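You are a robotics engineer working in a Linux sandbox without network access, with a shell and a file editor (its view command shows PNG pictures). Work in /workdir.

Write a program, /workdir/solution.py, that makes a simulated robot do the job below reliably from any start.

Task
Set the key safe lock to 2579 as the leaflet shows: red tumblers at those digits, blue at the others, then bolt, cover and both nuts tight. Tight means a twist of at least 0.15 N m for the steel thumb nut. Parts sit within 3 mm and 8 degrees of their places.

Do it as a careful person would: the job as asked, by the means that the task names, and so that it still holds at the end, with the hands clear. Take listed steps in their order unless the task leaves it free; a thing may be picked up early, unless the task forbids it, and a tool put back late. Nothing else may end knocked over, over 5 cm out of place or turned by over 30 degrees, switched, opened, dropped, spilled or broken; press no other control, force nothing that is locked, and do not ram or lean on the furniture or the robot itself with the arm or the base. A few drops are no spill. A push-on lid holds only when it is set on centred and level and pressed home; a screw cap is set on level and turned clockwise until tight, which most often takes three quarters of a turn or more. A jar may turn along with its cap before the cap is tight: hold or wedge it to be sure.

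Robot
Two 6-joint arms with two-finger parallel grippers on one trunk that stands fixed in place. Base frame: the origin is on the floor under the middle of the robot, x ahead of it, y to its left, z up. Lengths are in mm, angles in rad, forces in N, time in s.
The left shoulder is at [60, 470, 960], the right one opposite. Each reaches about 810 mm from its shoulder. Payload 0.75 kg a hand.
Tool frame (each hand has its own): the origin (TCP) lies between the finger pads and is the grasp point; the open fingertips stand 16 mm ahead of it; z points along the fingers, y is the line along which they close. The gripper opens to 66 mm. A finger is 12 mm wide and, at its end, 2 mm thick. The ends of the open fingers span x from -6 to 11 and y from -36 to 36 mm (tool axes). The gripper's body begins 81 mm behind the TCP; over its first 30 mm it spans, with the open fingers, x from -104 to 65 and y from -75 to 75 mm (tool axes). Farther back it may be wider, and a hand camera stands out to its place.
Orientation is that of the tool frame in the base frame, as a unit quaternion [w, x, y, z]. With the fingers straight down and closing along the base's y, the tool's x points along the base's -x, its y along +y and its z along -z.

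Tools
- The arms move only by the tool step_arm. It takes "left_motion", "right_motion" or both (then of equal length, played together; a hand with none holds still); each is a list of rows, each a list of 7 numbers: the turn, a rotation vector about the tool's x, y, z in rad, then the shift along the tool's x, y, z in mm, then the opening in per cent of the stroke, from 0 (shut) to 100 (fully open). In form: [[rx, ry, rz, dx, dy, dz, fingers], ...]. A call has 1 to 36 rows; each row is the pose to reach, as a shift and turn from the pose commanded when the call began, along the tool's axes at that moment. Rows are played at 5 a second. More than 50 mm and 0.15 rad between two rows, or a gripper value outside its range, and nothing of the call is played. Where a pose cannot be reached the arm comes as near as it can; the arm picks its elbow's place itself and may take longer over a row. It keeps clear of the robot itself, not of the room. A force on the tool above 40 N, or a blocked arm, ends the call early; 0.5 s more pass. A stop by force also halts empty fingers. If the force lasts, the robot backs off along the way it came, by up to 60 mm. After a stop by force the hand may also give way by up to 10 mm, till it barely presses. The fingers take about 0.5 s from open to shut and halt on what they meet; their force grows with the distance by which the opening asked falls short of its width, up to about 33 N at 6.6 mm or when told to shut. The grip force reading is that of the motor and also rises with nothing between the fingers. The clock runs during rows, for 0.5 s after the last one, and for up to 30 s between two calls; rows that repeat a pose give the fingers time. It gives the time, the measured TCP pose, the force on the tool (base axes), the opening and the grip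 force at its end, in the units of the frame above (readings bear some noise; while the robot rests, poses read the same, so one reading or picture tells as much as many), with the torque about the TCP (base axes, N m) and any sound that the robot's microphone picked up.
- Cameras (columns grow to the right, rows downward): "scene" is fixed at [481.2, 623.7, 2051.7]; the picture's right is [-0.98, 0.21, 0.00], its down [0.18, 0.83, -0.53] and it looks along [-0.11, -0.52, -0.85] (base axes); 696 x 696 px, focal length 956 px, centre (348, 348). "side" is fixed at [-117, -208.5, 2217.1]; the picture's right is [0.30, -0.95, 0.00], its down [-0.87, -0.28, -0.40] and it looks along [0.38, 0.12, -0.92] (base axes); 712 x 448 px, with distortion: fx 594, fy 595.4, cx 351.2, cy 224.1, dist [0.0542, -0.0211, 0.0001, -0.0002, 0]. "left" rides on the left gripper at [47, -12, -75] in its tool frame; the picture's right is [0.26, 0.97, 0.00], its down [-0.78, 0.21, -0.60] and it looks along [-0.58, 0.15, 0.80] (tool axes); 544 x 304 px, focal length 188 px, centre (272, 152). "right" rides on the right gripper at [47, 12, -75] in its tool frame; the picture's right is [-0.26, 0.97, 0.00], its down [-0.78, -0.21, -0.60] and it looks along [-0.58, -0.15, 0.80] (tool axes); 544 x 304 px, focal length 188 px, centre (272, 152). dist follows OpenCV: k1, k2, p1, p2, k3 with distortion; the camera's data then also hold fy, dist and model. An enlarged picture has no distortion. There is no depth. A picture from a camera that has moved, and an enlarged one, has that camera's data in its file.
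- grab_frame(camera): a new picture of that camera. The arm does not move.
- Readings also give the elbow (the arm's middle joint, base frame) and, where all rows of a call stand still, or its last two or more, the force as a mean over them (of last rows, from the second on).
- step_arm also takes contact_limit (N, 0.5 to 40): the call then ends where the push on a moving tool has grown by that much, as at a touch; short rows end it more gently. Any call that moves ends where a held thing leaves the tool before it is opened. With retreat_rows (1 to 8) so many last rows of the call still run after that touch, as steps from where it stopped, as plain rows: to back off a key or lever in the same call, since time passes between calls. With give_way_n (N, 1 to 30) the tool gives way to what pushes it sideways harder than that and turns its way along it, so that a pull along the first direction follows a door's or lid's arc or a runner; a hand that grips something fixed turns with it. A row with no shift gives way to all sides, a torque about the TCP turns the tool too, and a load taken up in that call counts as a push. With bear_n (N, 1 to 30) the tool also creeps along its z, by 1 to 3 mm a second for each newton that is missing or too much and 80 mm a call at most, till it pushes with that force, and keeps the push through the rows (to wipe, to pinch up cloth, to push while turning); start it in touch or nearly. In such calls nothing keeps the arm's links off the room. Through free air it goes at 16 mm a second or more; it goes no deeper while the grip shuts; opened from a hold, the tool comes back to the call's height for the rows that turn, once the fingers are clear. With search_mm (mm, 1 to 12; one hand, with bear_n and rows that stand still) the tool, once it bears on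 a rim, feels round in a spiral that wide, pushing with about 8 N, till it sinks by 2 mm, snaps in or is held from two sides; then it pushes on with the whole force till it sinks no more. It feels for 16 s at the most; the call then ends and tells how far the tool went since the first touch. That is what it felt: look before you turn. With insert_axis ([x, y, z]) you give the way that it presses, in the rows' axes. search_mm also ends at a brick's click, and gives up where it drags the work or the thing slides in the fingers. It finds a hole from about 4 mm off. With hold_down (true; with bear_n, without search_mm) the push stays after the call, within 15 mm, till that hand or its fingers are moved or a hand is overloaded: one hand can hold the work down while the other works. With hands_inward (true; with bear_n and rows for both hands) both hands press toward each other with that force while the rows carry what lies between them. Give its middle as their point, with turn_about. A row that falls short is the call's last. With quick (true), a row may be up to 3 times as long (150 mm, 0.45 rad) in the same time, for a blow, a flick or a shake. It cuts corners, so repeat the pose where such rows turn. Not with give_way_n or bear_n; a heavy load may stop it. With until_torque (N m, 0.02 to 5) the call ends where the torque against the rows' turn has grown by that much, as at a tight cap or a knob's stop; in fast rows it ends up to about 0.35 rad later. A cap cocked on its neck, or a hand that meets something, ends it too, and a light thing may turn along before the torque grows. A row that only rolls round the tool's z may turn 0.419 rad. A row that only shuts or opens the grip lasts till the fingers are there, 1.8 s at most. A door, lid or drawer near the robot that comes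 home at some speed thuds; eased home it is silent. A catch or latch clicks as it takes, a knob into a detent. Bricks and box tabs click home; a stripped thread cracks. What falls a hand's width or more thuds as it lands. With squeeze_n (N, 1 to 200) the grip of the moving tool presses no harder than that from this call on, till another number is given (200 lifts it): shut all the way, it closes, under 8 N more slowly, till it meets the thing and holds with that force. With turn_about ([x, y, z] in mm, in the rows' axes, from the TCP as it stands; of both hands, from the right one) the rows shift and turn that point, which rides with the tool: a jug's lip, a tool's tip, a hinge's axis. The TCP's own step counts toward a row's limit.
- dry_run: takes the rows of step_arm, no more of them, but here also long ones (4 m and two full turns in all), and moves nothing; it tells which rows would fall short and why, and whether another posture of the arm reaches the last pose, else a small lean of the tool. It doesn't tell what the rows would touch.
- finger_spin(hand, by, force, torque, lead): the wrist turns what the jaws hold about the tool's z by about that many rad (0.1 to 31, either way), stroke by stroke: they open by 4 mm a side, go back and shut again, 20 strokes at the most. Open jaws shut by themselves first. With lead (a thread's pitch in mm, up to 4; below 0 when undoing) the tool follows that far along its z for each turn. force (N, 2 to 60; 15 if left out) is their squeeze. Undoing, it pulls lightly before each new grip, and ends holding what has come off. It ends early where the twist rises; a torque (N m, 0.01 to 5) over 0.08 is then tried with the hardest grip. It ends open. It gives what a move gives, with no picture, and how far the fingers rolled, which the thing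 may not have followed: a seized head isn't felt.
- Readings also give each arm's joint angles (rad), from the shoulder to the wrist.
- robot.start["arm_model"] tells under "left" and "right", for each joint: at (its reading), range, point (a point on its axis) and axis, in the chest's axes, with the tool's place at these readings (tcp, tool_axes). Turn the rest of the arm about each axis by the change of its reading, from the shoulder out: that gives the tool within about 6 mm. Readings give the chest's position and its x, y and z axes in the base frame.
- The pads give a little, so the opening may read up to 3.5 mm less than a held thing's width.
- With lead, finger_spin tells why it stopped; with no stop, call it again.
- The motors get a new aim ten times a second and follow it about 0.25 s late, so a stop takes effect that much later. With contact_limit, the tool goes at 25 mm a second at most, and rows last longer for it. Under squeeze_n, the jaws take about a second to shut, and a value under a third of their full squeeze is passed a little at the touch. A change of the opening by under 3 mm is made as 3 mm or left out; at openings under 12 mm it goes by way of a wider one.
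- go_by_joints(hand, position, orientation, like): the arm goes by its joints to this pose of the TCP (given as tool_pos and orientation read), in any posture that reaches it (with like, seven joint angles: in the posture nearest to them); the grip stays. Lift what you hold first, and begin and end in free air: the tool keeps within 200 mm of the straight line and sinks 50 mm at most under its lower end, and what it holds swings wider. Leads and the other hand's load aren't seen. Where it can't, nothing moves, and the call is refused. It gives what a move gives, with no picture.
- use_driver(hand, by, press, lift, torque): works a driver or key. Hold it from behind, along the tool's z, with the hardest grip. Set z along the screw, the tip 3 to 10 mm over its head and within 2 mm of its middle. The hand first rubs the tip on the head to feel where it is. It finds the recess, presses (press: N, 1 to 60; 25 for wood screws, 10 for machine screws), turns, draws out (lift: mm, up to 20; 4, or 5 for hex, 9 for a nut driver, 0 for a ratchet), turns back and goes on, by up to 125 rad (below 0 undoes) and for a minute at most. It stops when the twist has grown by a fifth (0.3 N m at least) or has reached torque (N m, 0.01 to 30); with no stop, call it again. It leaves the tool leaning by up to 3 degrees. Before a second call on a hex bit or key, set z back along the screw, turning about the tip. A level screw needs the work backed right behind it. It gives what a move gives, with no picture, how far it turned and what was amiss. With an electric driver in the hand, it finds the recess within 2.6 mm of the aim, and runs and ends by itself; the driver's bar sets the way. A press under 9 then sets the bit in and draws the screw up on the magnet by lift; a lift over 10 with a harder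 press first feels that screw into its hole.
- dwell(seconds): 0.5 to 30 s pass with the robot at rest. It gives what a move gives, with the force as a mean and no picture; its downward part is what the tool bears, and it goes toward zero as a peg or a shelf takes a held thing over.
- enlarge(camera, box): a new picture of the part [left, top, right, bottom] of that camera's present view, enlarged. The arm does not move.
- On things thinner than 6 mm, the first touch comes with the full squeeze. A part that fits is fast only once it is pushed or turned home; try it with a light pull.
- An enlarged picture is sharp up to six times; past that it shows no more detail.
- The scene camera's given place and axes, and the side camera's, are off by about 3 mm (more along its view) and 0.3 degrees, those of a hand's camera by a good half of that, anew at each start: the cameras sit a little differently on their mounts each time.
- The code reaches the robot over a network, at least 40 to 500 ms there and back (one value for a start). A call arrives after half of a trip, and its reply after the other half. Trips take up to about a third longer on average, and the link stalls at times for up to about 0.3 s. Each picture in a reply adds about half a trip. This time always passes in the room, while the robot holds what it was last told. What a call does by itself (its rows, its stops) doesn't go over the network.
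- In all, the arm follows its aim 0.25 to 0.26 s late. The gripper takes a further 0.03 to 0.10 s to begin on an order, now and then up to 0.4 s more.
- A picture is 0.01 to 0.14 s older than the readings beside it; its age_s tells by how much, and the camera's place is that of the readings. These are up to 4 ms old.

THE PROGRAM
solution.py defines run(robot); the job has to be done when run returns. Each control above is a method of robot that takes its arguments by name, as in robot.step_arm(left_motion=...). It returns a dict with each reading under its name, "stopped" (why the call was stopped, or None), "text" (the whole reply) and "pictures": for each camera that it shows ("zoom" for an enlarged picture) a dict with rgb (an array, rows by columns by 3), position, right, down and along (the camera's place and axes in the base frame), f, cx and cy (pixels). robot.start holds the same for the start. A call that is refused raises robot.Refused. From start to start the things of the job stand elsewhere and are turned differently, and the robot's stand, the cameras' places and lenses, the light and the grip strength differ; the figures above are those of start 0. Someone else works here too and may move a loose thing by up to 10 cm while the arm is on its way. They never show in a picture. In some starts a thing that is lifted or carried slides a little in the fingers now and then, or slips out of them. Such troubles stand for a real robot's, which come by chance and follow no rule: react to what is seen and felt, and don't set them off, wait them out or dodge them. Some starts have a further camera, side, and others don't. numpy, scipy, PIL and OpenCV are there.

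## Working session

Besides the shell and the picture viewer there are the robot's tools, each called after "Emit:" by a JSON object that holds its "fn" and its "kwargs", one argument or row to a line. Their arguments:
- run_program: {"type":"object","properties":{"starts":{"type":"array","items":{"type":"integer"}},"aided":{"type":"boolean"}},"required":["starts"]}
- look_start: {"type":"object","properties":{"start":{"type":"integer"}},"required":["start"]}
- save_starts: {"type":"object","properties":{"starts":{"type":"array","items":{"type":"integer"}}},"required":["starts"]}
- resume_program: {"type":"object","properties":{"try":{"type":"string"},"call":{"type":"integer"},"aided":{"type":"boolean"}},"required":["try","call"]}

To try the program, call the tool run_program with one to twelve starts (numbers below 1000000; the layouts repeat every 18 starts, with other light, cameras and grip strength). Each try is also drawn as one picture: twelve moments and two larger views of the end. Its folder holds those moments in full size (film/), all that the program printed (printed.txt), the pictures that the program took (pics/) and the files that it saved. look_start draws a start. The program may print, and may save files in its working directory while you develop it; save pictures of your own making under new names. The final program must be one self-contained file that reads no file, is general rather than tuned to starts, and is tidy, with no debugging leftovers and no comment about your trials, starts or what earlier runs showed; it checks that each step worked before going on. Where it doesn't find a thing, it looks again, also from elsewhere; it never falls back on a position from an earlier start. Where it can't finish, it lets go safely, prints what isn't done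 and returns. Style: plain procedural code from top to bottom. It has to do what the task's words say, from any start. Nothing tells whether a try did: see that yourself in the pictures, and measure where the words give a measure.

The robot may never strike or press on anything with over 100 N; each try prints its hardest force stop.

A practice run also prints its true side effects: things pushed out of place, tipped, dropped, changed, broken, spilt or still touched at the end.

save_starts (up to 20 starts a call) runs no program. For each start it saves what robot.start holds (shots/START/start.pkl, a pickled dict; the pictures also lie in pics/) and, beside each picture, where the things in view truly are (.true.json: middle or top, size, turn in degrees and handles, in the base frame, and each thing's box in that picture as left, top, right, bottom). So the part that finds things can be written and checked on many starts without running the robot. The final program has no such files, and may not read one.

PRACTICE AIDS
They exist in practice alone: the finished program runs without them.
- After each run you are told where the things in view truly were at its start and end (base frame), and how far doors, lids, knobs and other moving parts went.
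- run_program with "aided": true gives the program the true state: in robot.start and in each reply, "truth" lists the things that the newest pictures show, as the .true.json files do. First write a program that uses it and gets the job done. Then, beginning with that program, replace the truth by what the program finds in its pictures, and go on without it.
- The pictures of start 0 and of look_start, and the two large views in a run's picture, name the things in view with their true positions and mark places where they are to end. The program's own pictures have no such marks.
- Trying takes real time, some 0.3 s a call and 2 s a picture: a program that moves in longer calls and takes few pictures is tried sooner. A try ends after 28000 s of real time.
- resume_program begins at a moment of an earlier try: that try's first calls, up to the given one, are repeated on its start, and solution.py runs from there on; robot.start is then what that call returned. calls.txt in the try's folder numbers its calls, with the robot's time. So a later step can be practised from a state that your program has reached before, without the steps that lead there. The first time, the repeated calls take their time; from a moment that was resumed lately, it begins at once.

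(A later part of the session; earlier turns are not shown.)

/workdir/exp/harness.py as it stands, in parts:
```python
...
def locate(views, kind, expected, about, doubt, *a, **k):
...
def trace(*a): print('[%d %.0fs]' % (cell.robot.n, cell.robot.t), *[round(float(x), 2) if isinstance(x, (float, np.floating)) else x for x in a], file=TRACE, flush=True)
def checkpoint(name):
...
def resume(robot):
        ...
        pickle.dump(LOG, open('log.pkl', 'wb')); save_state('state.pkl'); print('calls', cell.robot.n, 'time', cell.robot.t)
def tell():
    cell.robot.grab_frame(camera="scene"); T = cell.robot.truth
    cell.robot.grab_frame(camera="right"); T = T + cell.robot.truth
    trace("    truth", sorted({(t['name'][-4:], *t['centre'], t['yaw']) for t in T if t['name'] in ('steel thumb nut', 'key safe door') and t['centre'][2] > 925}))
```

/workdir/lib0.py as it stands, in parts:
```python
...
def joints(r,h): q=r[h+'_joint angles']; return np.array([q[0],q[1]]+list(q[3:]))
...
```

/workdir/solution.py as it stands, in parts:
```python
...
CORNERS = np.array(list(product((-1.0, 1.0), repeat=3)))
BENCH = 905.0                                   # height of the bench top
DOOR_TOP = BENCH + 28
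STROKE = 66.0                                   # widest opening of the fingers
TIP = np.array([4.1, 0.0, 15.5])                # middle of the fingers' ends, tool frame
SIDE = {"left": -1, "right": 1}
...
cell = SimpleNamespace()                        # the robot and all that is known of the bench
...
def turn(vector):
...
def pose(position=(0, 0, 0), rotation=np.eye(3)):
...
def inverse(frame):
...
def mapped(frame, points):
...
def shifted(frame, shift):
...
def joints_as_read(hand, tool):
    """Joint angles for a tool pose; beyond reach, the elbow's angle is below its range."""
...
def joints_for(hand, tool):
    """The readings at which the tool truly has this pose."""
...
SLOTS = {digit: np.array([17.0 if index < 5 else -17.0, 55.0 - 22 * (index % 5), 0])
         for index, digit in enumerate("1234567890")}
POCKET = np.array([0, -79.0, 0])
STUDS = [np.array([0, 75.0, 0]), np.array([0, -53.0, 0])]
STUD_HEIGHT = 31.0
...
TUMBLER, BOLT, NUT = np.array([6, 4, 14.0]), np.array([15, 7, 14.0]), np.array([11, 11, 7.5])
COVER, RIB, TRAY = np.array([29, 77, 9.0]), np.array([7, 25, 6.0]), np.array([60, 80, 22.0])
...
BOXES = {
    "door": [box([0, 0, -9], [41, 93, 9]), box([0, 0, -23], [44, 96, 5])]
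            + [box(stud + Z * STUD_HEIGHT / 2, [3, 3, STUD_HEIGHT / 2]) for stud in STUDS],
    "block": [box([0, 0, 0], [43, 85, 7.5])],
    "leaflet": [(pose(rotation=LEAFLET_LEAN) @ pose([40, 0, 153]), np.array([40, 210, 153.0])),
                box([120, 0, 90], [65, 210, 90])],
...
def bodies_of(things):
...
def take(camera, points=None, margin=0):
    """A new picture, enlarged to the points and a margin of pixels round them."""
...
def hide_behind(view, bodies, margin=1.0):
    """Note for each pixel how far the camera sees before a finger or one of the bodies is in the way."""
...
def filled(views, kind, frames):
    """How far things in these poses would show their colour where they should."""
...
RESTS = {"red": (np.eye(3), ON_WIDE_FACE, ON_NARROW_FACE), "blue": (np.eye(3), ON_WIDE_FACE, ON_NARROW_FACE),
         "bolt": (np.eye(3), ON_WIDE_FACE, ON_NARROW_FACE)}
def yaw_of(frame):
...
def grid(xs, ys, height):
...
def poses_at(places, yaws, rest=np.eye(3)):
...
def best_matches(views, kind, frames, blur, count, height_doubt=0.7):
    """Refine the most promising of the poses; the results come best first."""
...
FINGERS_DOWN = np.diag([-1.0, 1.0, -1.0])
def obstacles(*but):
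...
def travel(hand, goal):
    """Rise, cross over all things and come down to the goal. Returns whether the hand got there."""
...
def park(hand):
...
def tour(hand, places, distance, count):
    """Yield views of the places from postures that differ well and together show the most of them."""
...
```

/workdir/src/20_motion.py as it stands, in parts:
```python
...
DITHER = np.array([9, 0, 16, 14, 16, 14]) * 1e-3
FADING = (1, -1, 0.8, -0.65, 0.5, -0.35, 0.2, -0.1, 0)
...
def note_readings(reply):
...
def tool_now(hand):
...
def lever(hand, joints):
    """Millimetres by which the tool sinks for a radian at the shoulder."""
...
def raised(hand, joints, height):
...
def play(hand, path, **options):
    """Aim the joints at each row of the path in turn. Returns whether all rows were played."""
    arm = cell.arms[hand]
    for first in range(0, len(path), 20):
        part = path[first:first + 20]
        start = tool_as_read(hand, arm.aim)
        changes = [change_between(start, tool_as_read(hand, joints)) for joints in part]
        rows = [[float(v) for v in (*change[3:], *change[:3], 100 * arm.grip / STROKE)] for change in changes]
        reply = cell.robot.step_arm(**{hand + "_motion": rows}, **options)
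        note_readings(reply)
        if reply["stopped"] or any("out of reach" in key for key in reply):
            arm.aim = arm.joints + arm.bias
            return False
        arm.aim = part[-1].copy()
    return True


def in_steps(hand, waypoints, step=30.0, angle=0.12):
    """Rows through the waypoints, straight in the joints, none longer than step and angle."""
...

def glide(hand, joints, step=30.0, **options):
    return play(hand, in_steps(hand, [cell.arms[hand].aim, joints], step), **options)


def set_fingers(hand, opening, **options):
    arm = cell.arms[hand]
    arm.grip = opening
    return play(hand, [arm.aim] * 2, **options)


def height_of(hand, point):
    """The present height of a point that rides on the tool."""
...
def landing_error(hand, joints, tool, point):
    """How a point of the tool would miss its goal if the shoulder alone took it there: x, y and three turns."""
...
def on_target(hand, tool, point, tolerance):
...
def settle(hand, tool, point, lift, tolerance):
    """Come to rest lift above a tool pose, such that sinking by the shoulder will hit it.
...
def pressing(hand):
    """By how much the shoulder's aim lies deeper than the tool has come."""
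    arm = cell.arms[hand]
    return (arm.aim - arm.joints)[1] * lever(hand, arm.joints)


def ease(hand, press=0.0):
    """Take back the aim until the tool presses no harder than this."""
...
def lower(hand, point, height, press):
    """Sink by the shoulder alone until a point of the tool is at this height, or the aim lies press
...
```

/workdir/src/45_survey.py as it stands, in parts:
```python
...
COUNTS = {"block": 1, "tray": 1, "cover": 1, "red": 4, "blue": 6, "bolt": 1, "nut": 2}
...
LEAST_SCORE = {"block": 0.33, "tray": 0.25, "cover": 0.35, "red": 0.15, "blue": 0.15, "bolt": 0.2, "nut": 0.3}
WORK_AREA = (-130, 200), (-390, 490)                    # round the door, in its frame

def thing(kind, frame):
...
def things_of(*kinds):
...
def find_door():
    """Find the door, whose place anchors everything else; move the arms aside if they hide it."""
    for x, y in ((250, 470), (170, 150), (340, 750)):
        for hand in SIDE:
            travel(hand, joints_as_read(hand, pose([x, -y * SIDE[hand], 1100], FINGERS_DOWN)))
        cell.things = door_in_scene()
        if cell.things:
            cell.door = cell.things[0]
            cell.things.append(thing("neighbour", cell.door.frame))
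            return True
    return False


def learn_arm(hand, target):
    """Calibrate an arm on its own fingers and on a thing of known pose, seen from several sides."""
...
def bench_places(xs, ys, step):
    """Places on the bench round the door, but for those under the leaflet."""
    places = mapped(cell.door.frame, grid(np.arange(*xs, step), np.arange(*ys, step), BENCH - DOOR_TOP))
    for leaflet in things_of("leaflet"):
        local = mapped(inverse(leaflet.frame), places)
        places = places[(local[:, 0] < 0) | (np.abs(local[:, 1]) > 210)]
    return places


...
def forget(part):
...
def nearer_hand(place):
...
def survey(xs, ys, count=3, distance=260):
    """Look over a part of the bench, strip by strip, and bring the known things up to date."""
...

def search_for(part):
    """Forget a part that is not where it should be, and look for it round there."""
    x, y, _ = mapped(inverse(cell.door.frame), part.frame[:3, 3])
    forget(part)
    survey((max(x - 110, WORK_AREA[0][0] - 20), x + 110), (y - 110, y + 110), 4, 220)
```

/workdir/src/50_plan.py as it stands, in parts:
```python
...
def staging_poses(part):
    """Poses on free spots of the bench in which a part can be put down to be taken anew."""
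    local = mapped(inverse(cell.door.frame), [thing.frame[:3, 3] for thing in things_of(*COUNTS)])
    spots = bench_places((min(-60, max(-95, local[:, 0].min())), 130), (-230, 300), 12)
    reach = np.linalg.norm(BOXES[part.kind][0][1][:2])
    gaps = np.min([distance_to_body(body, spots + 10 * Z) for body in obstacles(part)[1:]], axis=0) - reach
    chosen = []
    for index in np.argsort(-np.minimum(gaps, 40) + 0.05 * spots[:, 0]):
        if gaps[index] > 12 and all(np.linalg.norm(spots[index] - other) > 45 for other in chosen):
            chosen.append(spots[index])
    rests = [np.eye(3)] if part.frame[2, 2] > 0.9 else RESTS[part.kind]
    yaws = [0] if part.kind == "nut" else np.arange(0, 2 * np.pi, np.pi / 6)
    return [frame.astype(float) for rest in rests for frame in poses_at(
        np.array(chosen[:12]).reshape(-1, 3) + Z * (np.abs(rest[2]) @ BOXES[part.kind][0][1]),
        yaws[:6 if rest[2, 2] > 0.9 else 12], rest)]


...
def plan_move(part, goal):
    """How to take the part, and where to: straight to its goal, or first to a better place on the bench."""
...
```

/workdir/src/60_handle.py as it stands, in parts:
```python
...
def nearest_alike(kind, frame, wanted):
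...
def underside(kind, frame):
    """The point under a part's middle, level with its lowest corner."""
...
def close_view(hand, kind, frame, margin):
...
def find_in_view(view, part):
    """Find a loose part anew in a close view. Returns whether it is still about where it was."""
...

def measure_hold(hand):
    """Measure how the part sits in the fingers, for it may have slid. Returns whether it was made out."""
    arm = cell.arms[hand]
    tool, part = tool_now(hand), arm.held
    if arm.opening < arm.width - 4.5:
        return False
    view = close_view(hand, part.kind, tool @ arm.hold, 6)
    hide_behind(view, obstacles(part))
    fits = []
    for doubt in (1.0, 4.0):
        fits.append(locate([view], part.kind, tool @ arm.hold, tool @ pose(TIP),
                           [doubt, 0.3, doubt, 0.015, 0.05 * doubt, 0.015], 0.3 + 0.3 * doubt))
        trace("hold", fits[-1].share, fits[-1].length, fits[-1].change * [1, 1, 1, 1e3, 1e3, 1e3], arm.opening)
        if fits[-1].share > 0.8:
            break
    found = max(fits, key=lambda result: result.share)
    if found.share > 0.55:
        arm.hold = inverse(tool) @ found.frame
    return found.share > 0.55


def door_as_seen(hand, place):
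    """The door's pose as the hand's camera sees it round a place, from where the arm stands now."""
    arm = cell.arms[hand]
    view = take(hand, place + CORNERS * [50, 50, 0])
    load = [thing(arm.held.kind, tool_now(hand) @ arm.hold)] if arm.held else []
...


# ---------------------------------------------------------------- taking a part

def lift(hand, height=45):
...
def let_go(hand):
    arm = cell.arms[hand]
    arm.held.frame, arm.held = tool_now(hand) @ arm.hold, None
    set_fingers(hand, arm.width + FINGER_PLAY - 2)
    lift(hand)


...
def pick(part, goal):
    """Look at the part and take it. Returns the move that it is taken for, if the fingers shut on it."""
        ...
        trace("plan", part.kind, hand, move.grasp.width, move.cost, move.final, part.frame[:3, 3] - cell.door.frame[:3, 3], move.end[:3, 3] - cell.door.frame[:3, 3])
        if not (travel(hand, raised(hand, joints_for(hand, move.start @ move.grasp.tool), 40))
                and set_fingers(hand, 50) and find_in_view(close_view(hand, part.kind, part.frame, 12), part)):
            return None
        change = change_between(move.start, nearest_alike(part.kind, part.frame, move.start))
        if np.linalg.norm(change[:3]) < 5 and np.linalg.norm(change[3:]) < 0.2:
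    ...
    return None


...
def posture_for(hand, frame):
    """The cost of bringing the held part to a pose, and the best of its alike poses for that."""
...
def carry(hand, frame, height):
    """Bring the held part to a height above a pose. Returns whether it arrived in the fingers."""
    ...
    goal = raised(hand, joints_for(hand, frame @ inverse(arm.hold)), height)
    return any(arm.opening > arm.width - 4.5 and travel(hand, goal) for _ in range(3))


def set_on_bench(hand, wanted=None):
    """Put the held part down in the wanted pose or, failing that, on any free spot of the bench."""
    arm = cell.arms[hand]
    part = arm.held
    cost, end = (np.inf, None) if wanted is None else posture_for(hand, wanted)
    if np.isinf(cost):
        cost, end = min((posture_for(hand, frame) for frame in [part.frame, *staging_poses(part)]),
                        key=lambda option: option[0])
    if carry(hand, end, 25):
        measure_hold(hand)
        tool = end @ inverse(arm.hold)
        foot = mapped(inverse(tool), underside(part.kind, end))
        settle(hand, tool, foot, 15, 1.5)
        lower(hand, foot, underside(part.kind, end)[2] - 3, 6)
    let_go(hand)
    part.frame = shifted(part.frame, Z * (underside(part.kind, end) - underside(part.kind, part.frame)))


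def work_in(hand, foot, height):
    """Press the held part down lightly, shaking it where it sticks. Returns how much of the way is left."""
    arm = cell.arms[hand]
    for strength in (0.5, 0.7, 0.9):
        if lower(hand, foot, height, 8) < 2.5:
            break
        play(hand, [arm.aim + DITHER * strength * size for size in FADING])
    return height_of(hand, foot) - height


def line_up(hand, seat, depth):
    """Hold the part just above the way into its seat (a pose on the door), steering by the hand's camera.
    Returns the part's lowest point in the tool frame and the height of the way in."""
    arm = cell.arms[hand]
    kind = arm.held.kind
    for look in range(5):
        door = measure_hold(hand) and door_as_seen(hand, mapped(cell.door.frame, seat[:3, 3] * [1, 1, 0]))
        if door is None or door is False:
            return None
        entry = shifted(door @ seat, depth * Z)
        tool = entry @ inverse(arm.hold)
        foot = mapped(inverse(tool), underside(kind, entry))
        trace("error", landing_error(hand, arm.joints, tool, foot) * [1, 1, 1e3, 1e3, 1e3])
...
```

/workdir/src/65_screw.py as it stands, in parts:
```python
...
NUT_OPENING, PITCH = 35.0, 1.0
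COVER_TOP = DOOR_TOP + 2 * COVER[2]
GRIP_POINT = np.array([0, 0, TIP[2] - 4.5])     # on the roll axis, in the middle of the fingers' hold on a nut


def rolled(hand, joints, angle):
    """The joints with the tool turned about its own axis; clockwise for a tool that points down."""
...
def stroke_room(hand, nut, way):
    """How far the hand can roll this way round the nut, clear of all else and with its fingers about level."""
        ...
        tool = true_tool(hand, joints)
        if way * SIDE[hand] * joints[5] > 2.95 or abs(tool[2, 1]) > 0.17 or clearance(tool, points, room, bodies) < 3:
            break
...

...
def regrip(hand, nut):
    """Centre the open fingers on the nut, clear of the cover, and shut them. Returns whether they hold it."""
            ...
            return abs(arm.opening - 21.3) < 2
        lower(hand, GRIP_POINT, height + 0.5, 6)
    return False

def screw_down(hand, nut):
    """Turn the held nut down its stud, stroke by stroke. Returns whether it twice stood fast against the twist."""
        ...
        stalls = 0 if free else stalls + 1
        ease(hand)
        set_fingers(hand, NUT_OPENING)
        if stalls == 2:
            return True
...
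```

```bash
cd /workdir && python - <<'E'
def sub(f,a,b):
    s=open(f).read(); assert s.count(a)==1,(f,a,s.count(a)); open(f,'w').write(s.replace(a,b))
def cut(f,a,b,new):
    s=open(f).read(); i=s.index(a); j=s.index(b,i) if b else len(s); open(f,'w').write(s[:i]+new+s[j:])
sub('src/20_motion.py',"            arm.aim = arm.joints + arm.bias\n","            arm.aim, arm.bias = arm.joints.copy(), np.zeros(6)\n")
sub('src/20_motion.py',"return (arm.aim - arm.joints)[1] * lever(hand, arm.joints)","return (arm.aim - arm.joints - arm.bias)[1] * lever(hand, arm.joints)")
sub('src/20_motion.py',"def glide(hand, joints, step=30.0, **options):\n    return play(hand, in_steps(hand, [cell.arms[hand].aim, joints], step), **options)",
 "def glide(hand, joints, step=30.0, angle=0.12, **options):\n    return play(hand, in_steps(hand, [cell.arms[hand].aim, joints], step, angle), **options)")
sub('src/20_motion.py',"def set_fingers(hand, opening, **options):","def set_fingers(hand, opening):")
sub('src/20_motion.py',"return play(hand, [arm.aim] * 2, **options)","return play(hand, [arm.aim] * 2)")

f='src/45_survey.py'
sub(f,"""            cell.door = cell.things[0]
""","""            cell.door, cell.origin = cell.things[0], cell.things[0].frame
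""")
sub(f,"places = mapped(cell.door.frame, grid(np.arange(*xs, step)","places = mapped(cell.origin, grid(np.arange(*xs, step)")
sub(f,"# round the door, in its frame","# round the door's first place, in its frame")
cut(f,"def search_for(part):",None,'''def search_for(part):
    """Forget a part that is not where it should be, and look for it round there."""
    x, y, _ = mapped(inverse(cell.origin), part.frame[:3, 3])
    forget(part)
    survey((max(x - 110, WORK_AREA[0][0] - 20), x + 110), (y - 110, y + 110), 4, 220)
    for other in things_of(part.kind):
        if np.linalg.norm((other.frame - part.frame)[:2, 3]) < 8:
            other.failures = part.failures + 1


def note_door(seen):
    """The door lies loose on the bench: keep its pose, and that of all parts seated on it, up to date."""
    change = pose([*seen[:2, 3], DOOR_TOP], turn(Z * yaw_of(seen))) @ inverse(cell.door.frame)
    for moved in cell.things:
        if moved.seated or moved is cell.door:
            moved.frame = change @ moved.frame


def search_for_door():
    """Look for the door, or for the cover on it, round its last place."""
    mark = next((cover for cover in things_of("cover") if cover.seated), cell.door)
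    places = mark.frame[:3, 3] + grid(*[np.arange(-108, 109, 4)] * 2, 0)
    views = list(tour(nearer_hand(mark.frame[:3, 3]), places[::13], 260, 3))
    for view in views:
        hide_behind(view, [])
    frames = poses_at(places, yaw_of(mark.frame) + np.arange(-0.6, 0.61, 0.05))
    for match in best_matches(views, mark.kind, frames, 3, 8, 0.01)[:1]:
        trace("door search", match.score, match.share, match.frame[:3, 3] - mark.frame[:3, 3])
        if match.share > 0.5 and match.score > 0.2:
            note_door(match.frame @ inverse(mark.frame) @ cell.door.frame)
''')
sub('src/50_plan.py',"local = mapped(inverse(cell.door.frame),","local = mapped(inverse(cell.origin),")

f='src/60_handle.py'
sub(f,'''def measure_hold(hand):''','''def holding(hand):
    arm = cell.arms[hand]
    return arm.held is not None and arm.opening > arm.width - 4.5


def measure_hold(hand):''')
sub(f,"""    if arm.opening < arm.width - 4.5:
        return False
""","""    if not holding(hand):
        return False
""")
cut(f,"def door_as_seen(hand, place):","# ---------------------------------------------------------------- taking a part",'''def door_as_seen(hand, place, reach=50):
    """The door's pose as the hand's camera sees it round a place on it, from where the arm stands now."""
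    arm, place = cell.arms[hand], mapped(cell.door.frame, place * [1, 1, 0])
    view = take(hand, place + CORNERS * [reach, reach, 0])
    load = [thing(arm.held.kind, tool_now(hand) @ arm.hold)] if arm.held else []
    hide_behind(view, obstacles(arm.held, cell.door) + bodies_of([cell.door])[2:] + bodies_of(load), 1.5)
    found = locate([view], "door", cell.door.frame, pose(place), [1.5, 1.5, 1.5, 0.008, 0.008, 0.008], 1.0)
    trace("door", found.share, found.length, found.change * [1, 1, 1, 1e3, 1e3, 1e3])
    if found.share < 0.6 or found.length < 60:
        return None
    note_door(found.frame)
    return found.frame


''')
sub(f,"""    arm.held.frame, arm.held = tool_now(hand) @ arm.hold, None
""","""    ease(hand)
    arm.held.frame, arm.held = tool_now(hand) @ arm.hold, None
""")
sub(f,"""        if not (travel(hand, raised(hand, joints_for(hand, move.start @ move.grasp.tool), 40))
                and set_fingers(hand, 50) and find_in_view(close_view(hand, part.kind, part.frame, 12), part)):
            return None
""","""        if not travel(hand, raised(hand, joints_for(hand, move.start @ move.grasp.tool), 40)):
            return None
        set_fingers(hand, 50)
        if not find_in_view(close_view(hand, part.kind, part.frame, 12), part) and not part.failures:
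            return None
""")
sub(f,"    return any(arm.opening > arm.width - 4.5 and travel(hand, goal) for _ in range(3))","    return any(holding(hand) and travel(hand, goal) for _ in range(3)) and holding(hand)")
cut(f,"def set_on_bench(hand, wanted=None):",None,'''def set_on_bench(hand, wanted=None):
    """Put the held part down in the wanted pose or, failing that, on any free spot of the bench."""
    arm = cell.arms[hand]
    part = arm.held
    cost, end = (np.inf, None) if wanted is None else posture_for(hand, wanted)
    if np.isinf(cost):
        cost, end = min((posture_for(hand, frame) for frame in [part.frame, *staging_poses(part)]),
                        key=lambda option: option[0])
    if carry(hand, end, 25):
        measure_hold(hand)
        tool = end @ inverse(arm.hold)
        settle(hand, tool, mapped(inverse(tool), underside(part.kind, end)), 15, 1.5)
    if holding(hand):
        lower(hand, mapped(arm.hold @ inverse(end), underside(part.kind, end)), underside(part.kind, end)[2] - 3, 7)
    let_go(hand)
    part.frame = shifted(part.frame, Z * (underside(part.kind, end) - underside(part.kind, part.frame)))


def work_in(hand, foot, height):
    """Press the held part down lightly, shaking it where it sticks. Returns how much of the way is left."""
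    arm = cell.arms[hand]
    for strength in (0.5, 0.7, 0.9):
        if lower(hand, foot, height, 9) < 2.5:
            break
        play(hand, [arm.aim + DITHER * strength * size for size in FADING])
    return height_of(hand, foot) - height


def line_up(hand, entry):
    """Hold the part just above a pose on the door, steering by the hand's camera; the cover hides the door,
    so it goes by the door's last pose. Returns the part's lowest point in the tool frame and its goal height."""
    arm = cell.arms[hand]
    kind = arm.held.kind
    for look in range(6):
        if not measure_hold(hand):
            return None
        door = cell.door.frame if kind == "cover" else door_as_seen(hand, entry[:3, 3])
        if door is None:
            return None
        tool, rim = door @ entry @ inverse(arm.hold), underside(kind, door @ entry)
        foot = mapped(inverse(tool), rim)
        trace("error", landing_error(hand, arm.joints, tool, foot) * [1, 1, 1e3, 1e3, 1e3])
        if arm.shaken and on_target(hand, tool, foot, 0.6 + 0.1 * look):
            return foot, rim[2]
        settle(hand, tool, foot, 10, 0.5)
    return None


def insert(hand, seat):
    """Bring the held part down into or onto its seat; where it sticks at the way in, try a little aside.
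    Returns whether it went in. It stays in the fingers."""
    cost, end = posture_for(hand, cell.door.frame @ seat.frame)
    if np.isinf(cost) or not carry(hand, end, seat.depth + 20):
        return False
    entry = shifted(inverse(cell.door.frame) @ end, seat.depth * Z)
    for aside in ((0, 0), (0, 0), (1, 1), (-1, -1), (1, -1), (-1, 1)):
        lined_up = line_up(hand, shifted(entry, [*aside, 0]))
        if not lined_up:
            break
        foot, rim = lined_up
        left = work_in(hand, foot, rim - seat.push)
        trace("entered", seat.push - left)
        if left < min(7, seat.push / 2):
            return holding(hand)
        lift(hand, 50 + seat.push - left)
    return False
''')

f='src/65_screw.py'
sub(f,"COVER_TOP = DOOR_TOP + 2 * COVER[2]\n","COVER_TOP = DOOR_TOP + 2 * COVER[2]\nTIGHT = 0.15                                    # N m\n")
sub(f,"way * SIDE[hand] * joints[5] > 2.95","way * SIDE[hand] * joints[5] > 2.8")
sub(f,"lower(hand, GRIP_POINT, height + 0.5, 6)","lower(hand, GRIP_POINT, height + 0.5, 9)")
cut(f,"def screw_down(hand, nut):",None,'''def twist_in_steps(hand):
    """Roll on clockwise by small steps. Returns the twist that the wrist then reads, its friction included."""
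    arm, twists = cell.arms[hand], []
    for _ in range(7):
        play(hand, [rolled(hand, arm.aim, 0.025)] * 2)
        twists.append(arm.twist)
    trace("twists", np.array(twists)); tell()
    return np.median(twists[2:])


def screw_down(hand, nut):
    """Turn the held nut down its stud, stroke by stroke, until the fingers slip on it. Returns whether it is tight."""
    arm, turned, friction, best = cell.arms[hand], 0.0, [], 0.0
    nut.frame = pose((tool_now(hand) @ arm.hold)[:3, 3])
    ease(hand, 3)
    for _ in range(60):
        start, nearly_down = arm.joints[5], underside("nut", nut.frame)[2] < COVER_TOP + 2.2
        free = glide(hand, rolled(hand, arm.aim, stroke_room(hand, nut, 1)), angle=0.06 if nearly_down else 0.14,
                     until_torque=0.15)
        turns = abs(arm.joints[5] - start) / (2 * np.pi)
        turned, nut.frame = turned + turns, shifted(nut.frame, -Z * PITCH * turns)
        trace("stroke", turns, turned, free, arm.twist, (arm.aim - arm.joints) * 1e3, height_of(hand, TIP)); tell()
        twist = twist_in_steps(hand) if nearly_down and (not free or arm.twist > 0.13) or turned > 7.5 else 0.0
        ease(hand)
        set_fingers(hand, NUT_OPENING)
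        glide(hand, rolled(hand, arm.aim, stroke_room(hand, nut, -1)), angle=0.3)
        friction.append(abs(arm.twist))
        trace("friction", arm.twist)
        if min(best, twist) - np.median(friction) > TIGHT:
            return True
        best = twist
        if turned > 10 or not regrip(hand, nut):
            return False
    return False
''')
E
cat > src/70_job.py <<'E'


# ---------------------------------------------------------------- the job

CODE = "2579"


def seat_for(name, kind, place, depth, push):
    """A part's place on the door. It lies depth below the way in, and push of that is gone by pushing."""
    return SimpleNamespace(name=name, kind=kind, frame=pose(place), depth=depth, push=push, part=None, tries=0)


def seats_in_order():
    return ([seat_for("red tumbler at " + digit, "red", SLOTS[digit], 14, 14) for digit in CODE]
            + [seat_for("blue tumbler at " + digit, "blue", SLOTS[digit], 14, 14) for digit in SLOTS
               if digit not in CODE]
            + [seat_for("bolt", "bolt", POCKET, 14, 14),
               seat_for("cover", "cover", np.mean(STUDS, axis=0) + COVER[2] * Z, STUD_HEIGHT, STUD_HEIGHT - 2)]
            + [seat_for(name, "nut", stud + (2 * COVER[2] + NUT[2]) * Z, STUD_HEIGHT - 2 * COVER[2], 7)
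               for name, stud in zip(("left nut", "right nut"), STUDS)])


def set_up(robot):
    cell.robot, cell.cameras, cell.things = robot, robot.start["pictures"], []
    cell.wood = {camera: (175, 130, 68) for camera in ("scene", *SIDE)}
    cell.arms = {hand: SimpleNamespace(errors=np.zeros(21), bias=np.zeros(6), finger_ends=None, grip=STROKE,
                                       held=None, parked=True, shaken=False) for hand in SIDE}
    note_readings(robot.start)
    for hand, arm in cell.arms.items():
        arm.aim = arm.joints.copy()
        arm.parking = joints_as_read(hand, pose([250, -470 * SIDE[hand], 1100], FINGERS_DOWN))


def get_bearings():
    """Find the door, calibrate the arms on it (or on the block, where it is too far) and find the parts."""
    for arm in cell.arms.values():
        arm.errors, arm.sightings, arm.ready, arm.parked = np.zeros(21), [], False, True
    if not find_door():
        return False
    for hand in SIDE:
        park(hand)
    for hand in ("right", "left"):
        learn_arm(hand, cell.door)
    if not cell.arms["right"].ready:
        return False
    if not cell.arms["left"].ready:
        survey(WORK_AREA[0], (100, 330))
        for block in things_of("block"):
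            learn_arm("left", block)
    survey(*WORK_AREA)
    trace("survey", {kind: len(things_of(kind)) for kind in COUNTS})
    return True


def choose_part(seat):
    """The loose part to take next: one that lies in the way on the door, else the easiest."""
    def trouble(part):
        return (part.failures, underside(part.kind, part.frame)[2] < BENCH + 10, part.frame[2, 2] < 0.9,
                np.linalg.norm((part.frame - cell.door.frame @ seat.frame)[:3, 3]))

    return min((part for part in things_of(seat.kind) if not part.seated), key=trouble, default=None)


def sits_home(views, seat, part, door):
    """Whether the views show the part down in its seat."""
    for view in views:
        hide_behind(view, obstacles(part), 0.3)
    expected = nearest_alike(part.kind, door @ seat.frame, part.frame)
    found = locate(views, part.kind, expected, expected, [0.4, 0.4, 3, 0.015, 0.015, 0.015], 0.8)
    trace("home", seat.name, found.share, found.length, found.change * [1, 1, 1, 1e3, 1e3, 1e3], filled(views, part.kind, found.frame[None]))
    return (found.share > 0.5 and abs(found.change[2]) < 3.5 and np.linalg.norm(found.change[:2]) < 2
            and filled(views, part.kind, found.frame[None])[0] > 0.2 * (part.kind in RESTS))


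def check_seat(hand, seat, part):
    """Look whether the part that was let go sits home: from above it first, then from other sides."""
    part.frame, part.seated = nearest_alike(part.kind, cell.door.frame @ seat.frame, part.frame), True
    set_fingers(hand, 50)
    door = door_as_seen(hand, seat.frame[:3, 3])
    if door is not None and sits_home([close_view(hand, part.kind, part.frame, 10)], seat, part, door):
        return True
    search_for_door()
    views = list(tour(hand, mapped(part.frame, CORNERS * (BOXES[part.kind][0][1] + 12)), 170, 3))
    part.seated = sits_home(views, seat, part, cell.door.frame)
    return part.seated


def check_before_cover(seats, cover, goal):
    """From where the cover will be held, measure the door and see that all parts under it are still in.
    Returns whether they are."""
    move = plan_move(cover, goal)
    hand = move.grasp.hand if move and move.final else nearer_hand(goal[:3, 3])
    views = list(tour(hand, mapped(cell.door.frame, CORNERS * [45, 95, 14]), 190, 2))
    for seat in [seat for seat in seats if seat.part]:
        if not sits_home(views, seat, seat.part, cell.door.frame) and not check_seat(hand, seat, seat.part):
            search_for(seat.part)
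            seat.part = None
            return False
    if move and move.final and travel(hand, raised(hand, joints_for(hand, move.end @ move.grasp.tool), 45)):
        door_as_seen(hand, np.mean(STUDS, axis=0), 100)
    return True


def work_on(seat, seats):
    """Make one move toward filling the seat: look for its part, bring it nearer, or put it in."""
    part, goal = choose_part(seat), cell.door.frame @ seat.frame
    if not part:
        survey(*WORK_AREA, 4, 230)
        return
    if seat.kind == "cover" and not check_before_cover(seats, part, goal):
        return
    move = pick(part, goal)
    if not move:
        search_for(part)
        return
    hand = move.grasp.hand
    if not move.final:
        set_on_bench(hand, move.end)
    elif insert(hand, seat):
        fast = seat.kind != "nut" or screw_down(hand, part)
        let_go(hand)
        if fast and check_seat(hand, seat, part):
            seat.part = part
        else:
            search_for(part)
    else:
        set_on_bench(hand)
        search_for(part)
        search_for_door()


def run(robot):
    if not resume(robot):
        set_up(robot)
        cell.seats = seats_in_order()
        cell.ok = get_bearings() or get_bearings()
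    seats = cell.seats
    if cell.ok:
        while (seat := next((seat for seat in seats if not seat.part), None)) and seat.tries < 12:
            checkpoint(seat.name)
            seat.tries += 1
            work_on(seat, seats)
    for hand in SIDE:
        park(hand)
    undone = [seat.name for seat in seats if not seat.part]
    print("Not done: " + ", ".join(undone) if undone else "The lock is set to " + CODE + " and both nuts are tight.")
E
python - <<'E'
s=open('/workdir/exp/harness.py').read()
s=s.replace('''def tell():
''','''def tell():
    if not cell.robot.truth: return
''')
open('/workdir/exp/harness.py','w').write(s)
E
./mk.sh exp/harness.py; python -m pyflakes solution.py 2>&1 | head
```

```text
1689 solution.py
python3.13: No module named pyflakes
```

```bash
cd /workdir && ls && wc -l src/*.py && cat mk.sh && cat src/10_geometry.py src/20_motion.py
```

```text
dev.py
exp
lib0.py
mk.sh
old
pics
runs
shots
show.py
solution.py
src
start0
t1.py
t10.py
t11.py
t12.py
t13.py
t14.py
t15.py
t16.py
t17.py
t18.py
t19.py
t2.py
t20.py
t21.py
t22.py
t23.py
t24.py
t25.py
t26.py
t27.py
t28.py
t3.py
t4.py
t5.py
t6.py
t7.py
t8.py
t9.py
tools_log.py
tools_montage.py
tools_reach.py
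tools_truth.py
tools_view.py
v
  177 src/10_geometry.py
  139 src/20_motion.py
  345 src/30_vision.py
   53 src/35_calibrate.py
   49 src/37_find.py
   99 src/40_travel.py
  180 src/45_survey.py
  112 src/50_plan.py
  241 src/60_handle.py
   94 src/65_screw.py
  146 src/70_job.py
 1635 total
#!/bin/bash
# mk.sh files... ; STATE=runs/x/state_N.pkl embeds a checkpoint
cat src/*.py "$@" > solution.py
if [ -n "$STATE" ]; then python - >> solution.py <<P
import base64,re
f="$STATE"; print("STATE = (%s, %r)"%(re.search(r'state_(\d+)',f).group(1),base64.b64encode(open(f,'rb').read())))
P
fi
python -c "import ast;ast.parse(open('solution.py').read())"; wc -l solution.py
"""Set the key safe lock to 2579: red tumblers, blue tumblers, bolt, cover, two nuts.

Lengths are in mm and angles in rad. A pose is a 4 x 4 matrix. A body is a pose and half sizes.
"""
from functools import lru_cache
from itertools import product
from types import SimpleNamespace

import cv2
import numpy as np
from scipy.optimize import least_squares
from scipy.sparse import csr_matrix
from scipy.sparse.csgraph import dijkstra
from scipy.spatial.transform import Rotation

X, Y, Z = np.eye(3)
CORNERS = np.array(list(product((-1.0, 1.0), repeat=3)))

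BENCH = 905.0                                   # height of the bench top
DOOR_TOP = BENCH + 28
STROKE = 66.0                                   # widest opening of the fingers
TIP = np.array([4.1, 0.0, 15.5])                # middle of the fingers' ends, tool frame
SIDE = {"left": -1, "right": 1}
JOINT_LOW = np.array([-2.0, -1.75, 0.42, -1.9, 0.25, -3.0])
JOINT_HIGH = np.array([2.0, 1.18, 2.7, 1.9, 2.15, 3.0])
UPPER_ARM, BEND, FOREARM, HAND = np.hypot(300, 60), np.arctan2(60, 300), 300.0, 200.0

cell = SimpleNamespace()                        # the robot and all that is known of the bench


# ---------------------------------------------------------------- poses

def turn(vector):
    return cv2.Rodrigues(np.array(vector, float))[0]


def turn_vector(rotation):
    return Rotation.from_matrix(rotation).as_rotvec()


def pose(position=(0, 0, 0), rotation=np.eye(3)):
    result = np.eye(4)
    result[:3, :3], result[:3, 3] = rotation, position
    return result


def inverse(frame):
    return pose(-frame[:3, :3].T @ frame[:3, 3], frame[:3, :3].T)


def mapped(frame, points):
    return np.asarray(points, float) @ frame[:3, :3].T + frame[:3, 3]


def shifted(frame, shift):
    return pose(shift) @ frame


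def nudged(frame, change):
    """The pose after a shift and a turn along its own axes."""
    return frame @ pose(change[:3], turn(change[3:]))


def change_between(first, second):
    relative = inverse(first) @ second
    return np.r_[relative[:3, 3], turn_vector(relative[:3, :3])]


def unit(vectors):
    return vectors / (np.linalg.norm(vectors, axis=-1, keepdims=True) + 1e-12)


def distance_to_body(body, points):
    """Distance of points from a box, negative inside."""
    frame, half = body
    beyond = np.abs((points - frame[:3, 3]) @ frame[:3, :3]) - half
    return np.linalg.norm(np.maximum(beyond, 0), axis=-1) + np.minimum(beyond.max(-1), 0)


# ---------------------------------------------------------------- the arms' geometry

def shoulder(hand):
    return np.array([60.0, -470.0 * SIDE[hand], 960.0])


def tool_as_read(hand, joints):
    side = SIDE[hand]
    waist = turn(Z * side * joints[0])
    forearm = waist @ turn(Y * (joints[1] + joints[2]))
    tool = forearm @ turn(Z * side * joints[3]) @ turn(Y * joints[4]) @ turn(Z * side * joints[5])
    elbow = shoulder(hand) + waist @ turn(Y * joints[1]) @ [60.0, 0.0, 300.0]
    return pose(elbow + FOREARM * forearm[:, 2] + HAND * tool[:, 2], tool)


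def joints_as_read(hand, tool):
    """Joint angles for a tool pose; beyond reach, the elbow's angle is below its range."""
    wrist = tool[:3, 3] - HAND * tool[:3, 2] - shoulder(hand)
    cosine = min(1.0, (wrist @ wrist - UPPER_ARM ** 2 - FOREARM ** 2) / (2 * UPPER_ARM * FOREARM))
    elbow, waist = np.arccos(cosine), np.arctan2(wrist[1], wrist[0])
    lean = (np.arctan2(np.hypot(*wrist[:2]), wrist[2])
            - np.arctan2(FOREARM * np.sin(elbow), UPPER_ARM + FOREARM * cosine))
    rest = (turn(Z * waist) @ turn(Y * (lean + elbow))).T @ tool[:3, :3]
    side = SIDE[hand]
    return np.array([side * waist, lean - BEND, elbow + BEND, side * np.arctan2(rest[1, 2], rest[0, 2]),
                     np.arccos(np.clip(rest[2, 2], -1, 1)), side * np.arctan2(rest[2, 1], -rest[2, 0])])


def joint_errors(joints, errors):
    """True minus read angles: an offset for each joint, and sag that grows with gravity's lever."""
    upper, fore = np.sin(joints[1] + BEND), np.sin(joints[1] + joints[2])
    tilt = np.sin(joints[1] + joints[2] + joints[4])
    levers = [0, upper + 0.7 * fore, fore + 0.2 * tilt, np.sin(joints[3]), tilt, 0]
    return errors[:6] + errors[6:12] * levers


def true_tool(hand, joints, errors=None):
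    errors = cell.arms[hand].errors if errors is None else errors
    return shifted(tool_as_read(hand, joints + joint_errors(joints, errors)), errors[12:15])


def joints_for(hand, tool):
    """The readings at which the tool truly has this pose."""
    errors = cell.arms[hand].errors
    angles = joints_as_read(hand, shifted(tool, -errors[12:15]))
    return angles - joint_errors(angles - joint_errors(angles, errors), errors)


def slack(joints):
    """How far the joints are from the nearest end of their ranges."""
    return min((joints - JOINT_LOW).min(), (JOINT_HIGH - joints).min())


def nominal_mount(hand):
    side = SIDE[hand]
    right, along = unit(np.array([-0.256 * side, 0.9667, 0])), unit(np.array([-0.577, -0.153 * side, 0.8023]))
    down = unit(np.cross(along, right))
    return pose([47.2, 12.24 * side, -75.0], np.column_stack([np.cross(down, along), down, along]))


def camera_mount(hand, errors=None):
    errors = cell.arms[hand].errors if errors is None else errors
    return shifted(nudged(nominal_mount(hand), np.r_[0, 0, 0, errors[18:21]]), errors[15:18])


def finger_section(height):
    """Ranges of x and of y (from the pad outward) that a finger takes up so far above its end."""
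    front = 9.05 + 0.21 * height + 0.35 * np.clip(height - 52, 0, 16)
    return (max(-0.85 - 0.35 * height, -28), front), (0.1 * height, min(1.65 + 0.4 * height, 24))


@lru_cache(maxsize=64)
def hand_points(opening):
    """Points on the hand in the tool frame, and the room that each of them needs."""
    points = []
    for height in (0, 3, 6, 10, 14, 18, 23, 28, 34, 42, 52, 66, 80):
        (back, front), pad = finger_section(height)
        for x, y, sign in product(np.linspace(back, front, 4), pad, (-1, 1)):
            points.append([x, sign * (opening / 2 + y), TIP[2] - height, 0.06 * height])
    points += [[x, y, z, 8] for x, z in ((-18, -80), (18, -80), (-33, -100), (33, -100))
               for y in (-75, -38, 0, 38, 75)]
    points += [[x, y, z, 8] for x, z in ((56, -73), (65, -86)) for y in (-22, 0, 22)]
    points += [[x, y, z, 8] for x, z in ((-100, -92), (-113, -115), (-72, -137), (-62, -110)) for y in (-24, 24)]
    points += [[x, y, z, 15] for x, y, z in product((-35, 35), (-35, 35), (-150, -200))]
    points = np.array(points)
    return points[:, :3], points[:, 3]


def clearance(tool, points, room, bodies, cap=25.0):
    """The least gap between points that ride on the tool and the bodies, beyond the room they need."""
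    where = mapped(tool, points)
    low, high = where.min(0) - cap - 15, where.max(0) + cap + 15
    gap = cap
    for frame, half in bodies:
        extent = np.abs(frame[:3, :3]) @ half
        if np.all(frame[:3, 3] + extent > low) and np.all(frame[:3, 3] - extent < high):
            gap = min(gap, (distance_to_body((frame, half), where) - room).min())
    return gap


# ---------------------------------------------------------------- moving

DITHER = np.array([9, 0, 16, 14, 16, 14]) * 1e-3
FADING = (1, -1, 0.8, -0.65, 0.5, -0.35, 0.2, -0.1, 0)
SHOULDER = np.eye(6)[1]


def note_readings(reply):
    for hand, arm in cell.arms.items():
        w, x, y, z = reply[hand + "_orientation"]
        tool = pose(reply[hand + "_tool_pos"], Rotation.from_quat([x, y, z, w]).as_matrix())
        arm.joints = joints_as_read(hand, tool)
        arm.opening = reply[hand + "_opening"]
        arm.twist = -np.dot(reply[hand + "_wrist_torque"], tool[:3, 2])


def tool_now(hand):
    return true_tool(hand, cell.arms[hand].joints)


def lever(hand, joints):
    """Millimetres by which the tool sinks for a radian at the shoulder."""
    return max(200.0, np.linalg.norm((tool_as_read(hand, joints)[:3, 3] - shoulder(hand))[:2]))


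def raised(hand, joints, height):
    return joints - SHOULDER * height / lever(hand, joints)


def play(hand, path, **options):
    """Aim the joints at each row of the path in turn. Returns whether all rows were played."""
    arm = cell.arms[hand]
    for first in range(0, len(path), 20):
        part = path[first:first + 20]
        start = tool_as_read(hand, arm.aim)
        changes = [change_between(start, tool_as_read(hand, joints)) for joints in part]
        rows = [[float(v) for v in (*change[3:], *change[:3], 100 * arm.grip / STROKE)] for change in changes]
        reply = cell.robot.step_arm(**{hand + "_motion": rows}, **options)
        note_readings(reply)
        if reply["stopped"] or any("out of reach" in key for key in reply):
            arm.aim, arm.bias = arm.joints.copy(), np.zeros(6)
            return False
        arm.aim = part[-1].copy()
    return True


def in_steps(hand, waypoints, step=30.0, angle=0.12):
    """Rows through the waypoints, straight in the joints, none longer than step and angle."""
    path = []
    for first, second in zip(waypoints, waypoints[1:]):
        probes = [tool_as_read(hand, first + (second - first) * share) for share in np.linspace(0, 1, 7)]
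        changes = np.array([change_between(a, b) for a, b in zip(probes, probes[1:])])
        count = 6.3 * max(np.linalg.norm(changes[:, :3], axis=1).max() / step,
                          np.linalg.norm(changes[:, 3:], axis=1).max() / angle)
        path += [first + (second - first) * share for share in np.linspace(0, 1, int(count) + 2)[1:]]
    return path


def glide(hand, joints, step=30.0, angle=0.12, **options):
    return play(hand, in_steps(hand, [cell.arms[hand].aim, joints], step, angle), **options)


def set_fingers(hand, opening):
    arm = cell.arms[hand]
    arm.grip = opening
    return play(hand, [arm.aim] * 2)


def height_of(hand, point):
    """The present height of a point that rides on the tool."""
    return mapped(tool_now(hand), point)[2]


def landing_error(hand, joints, tool, point):
    """How a point of the tool would miss its goal if the shoulder alone took it there: x, y and three turns."""
    wanted = mapped(tool, point)
    for _ in range(2):
        joints = raised(hand, joints, wanted[2] - mapped(true_tool(hand, joints), point)[2])
    landed = true_tool(hand, joints)
    return np.r_[(mapped(landed, point) - wanted)[:2], turn_vector(landed[:3, :3] @ tool[:3, :3].T)]


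def on_target(hand, tool, point, tolerance):
    error = landing_error(hand, cell.arms[hand].joints, tool, point)
    return np.linalg.norm(error[:2]) < tolerance and np.linalg.norm(error[2:]) < 0.012 + 0.02 * tolerance


def settle(hand, tool, point, lift, tolerance):
    """Come to rest lift above a tool pose, such that sinking by the shoulder will hit it.

    Friction stops the joints short of their aims. A fading shake frees them, and what is still
    missing is added to the aims. The last millimetre is left to the wrist, which is finer.
    """
    arm, weights = cell.arms[hand], np.array([10, 10, 100, 100, 100])
    for attempt in range(12):
        error = landing_error(hand, arm.joints, tool, point)
        too_high = height_of(hand, point) - mapped(tool, point)[2] - lift
        if arm.shaken and on_target(hand, tool, point, tolerance) and abs(too_high) < 5:
            return True
        slopes = np.column_stack([landing_error(hand, arm.joints + 1e-3 * step, tool, point) - error
                                  for step in np.eye(6)[3:]]) * 1e3
        wrist = np.linalg.lstsq(slopes * weights[:, None], -error * weights, rcond=None)[0]
        fine = arm.shaken and abs(too_high) < 5 and np.linalg.norm((error + slopes @ wrist)[2:]) < 0.01
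        goal = np.r_[arm.joints[:3], arm.joints[3:] + wrist] if fine else raised(hand, joints_for(hand, tool), lift)
        moving = np.arange(6) >= 3 * fine
        aim = np.where(moving, goal + arm.bias, arm.aim)
        way = [arm.aim, raised(hand, aim, 30), aim] if too_high <= -5 else [arm.aim, aim]
        if not play(hand, in_steps(hand, way, 10) + [aim + DITHER * moving * size for size in FADING]):
            return False
        arm.bias += 0.6 * moving * np.clip(goal - arm.joints, -0.03, 0.03)
        arm.shaken = True
        trace("settle", attempt, fine, landing_error(hand, arm.joints, tool, point) * [1, 1, 1e3, 1e3, 1e3], round(height_of(hand, point) - mapped(tool, point)[2] - lift, 1), arm.bias * 1e3)
    return False


def pressing(hand):
    """By how much the shoulder's aim lies deeper than the tool has come."""
    arm = cell.arms[hand]
    return (arm.aim - arm.joints - arm.bias)[1] * lever(hand, arm.joints)


def ease(hand, press=0.0):
    """Take back the aim until the tool presses no harder than this."""
    if pressing(hand) > press + 1:
        glide(hand, raised(hand, cell.arms[hand].aim, pressing(hand) - press))


def lower(hand, point, height, press):
    """Sink by the shoulder alone until a point of the tool is at this height, or the aim lies press
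    deeper than the tool has come. Returns how much of the way is left."""
    arm = cell.arms[hand]
    for _ in range(25):
        left, lag = height_of(hand, point) - height, pressing(hand)
        trace("lower", round(left, 1), round(lag, 1), mapped(tool_now(hand), point)[:2], cell.robot.last.get(hand + "_wrist_force"))
        if left < 0.8 or lag > press or not glide(hand, raised(hand, arm.aim, -np.clip(0.6 * left, 1.5, 8)), 3):
            break
    return height_of(hand, point) - height
```

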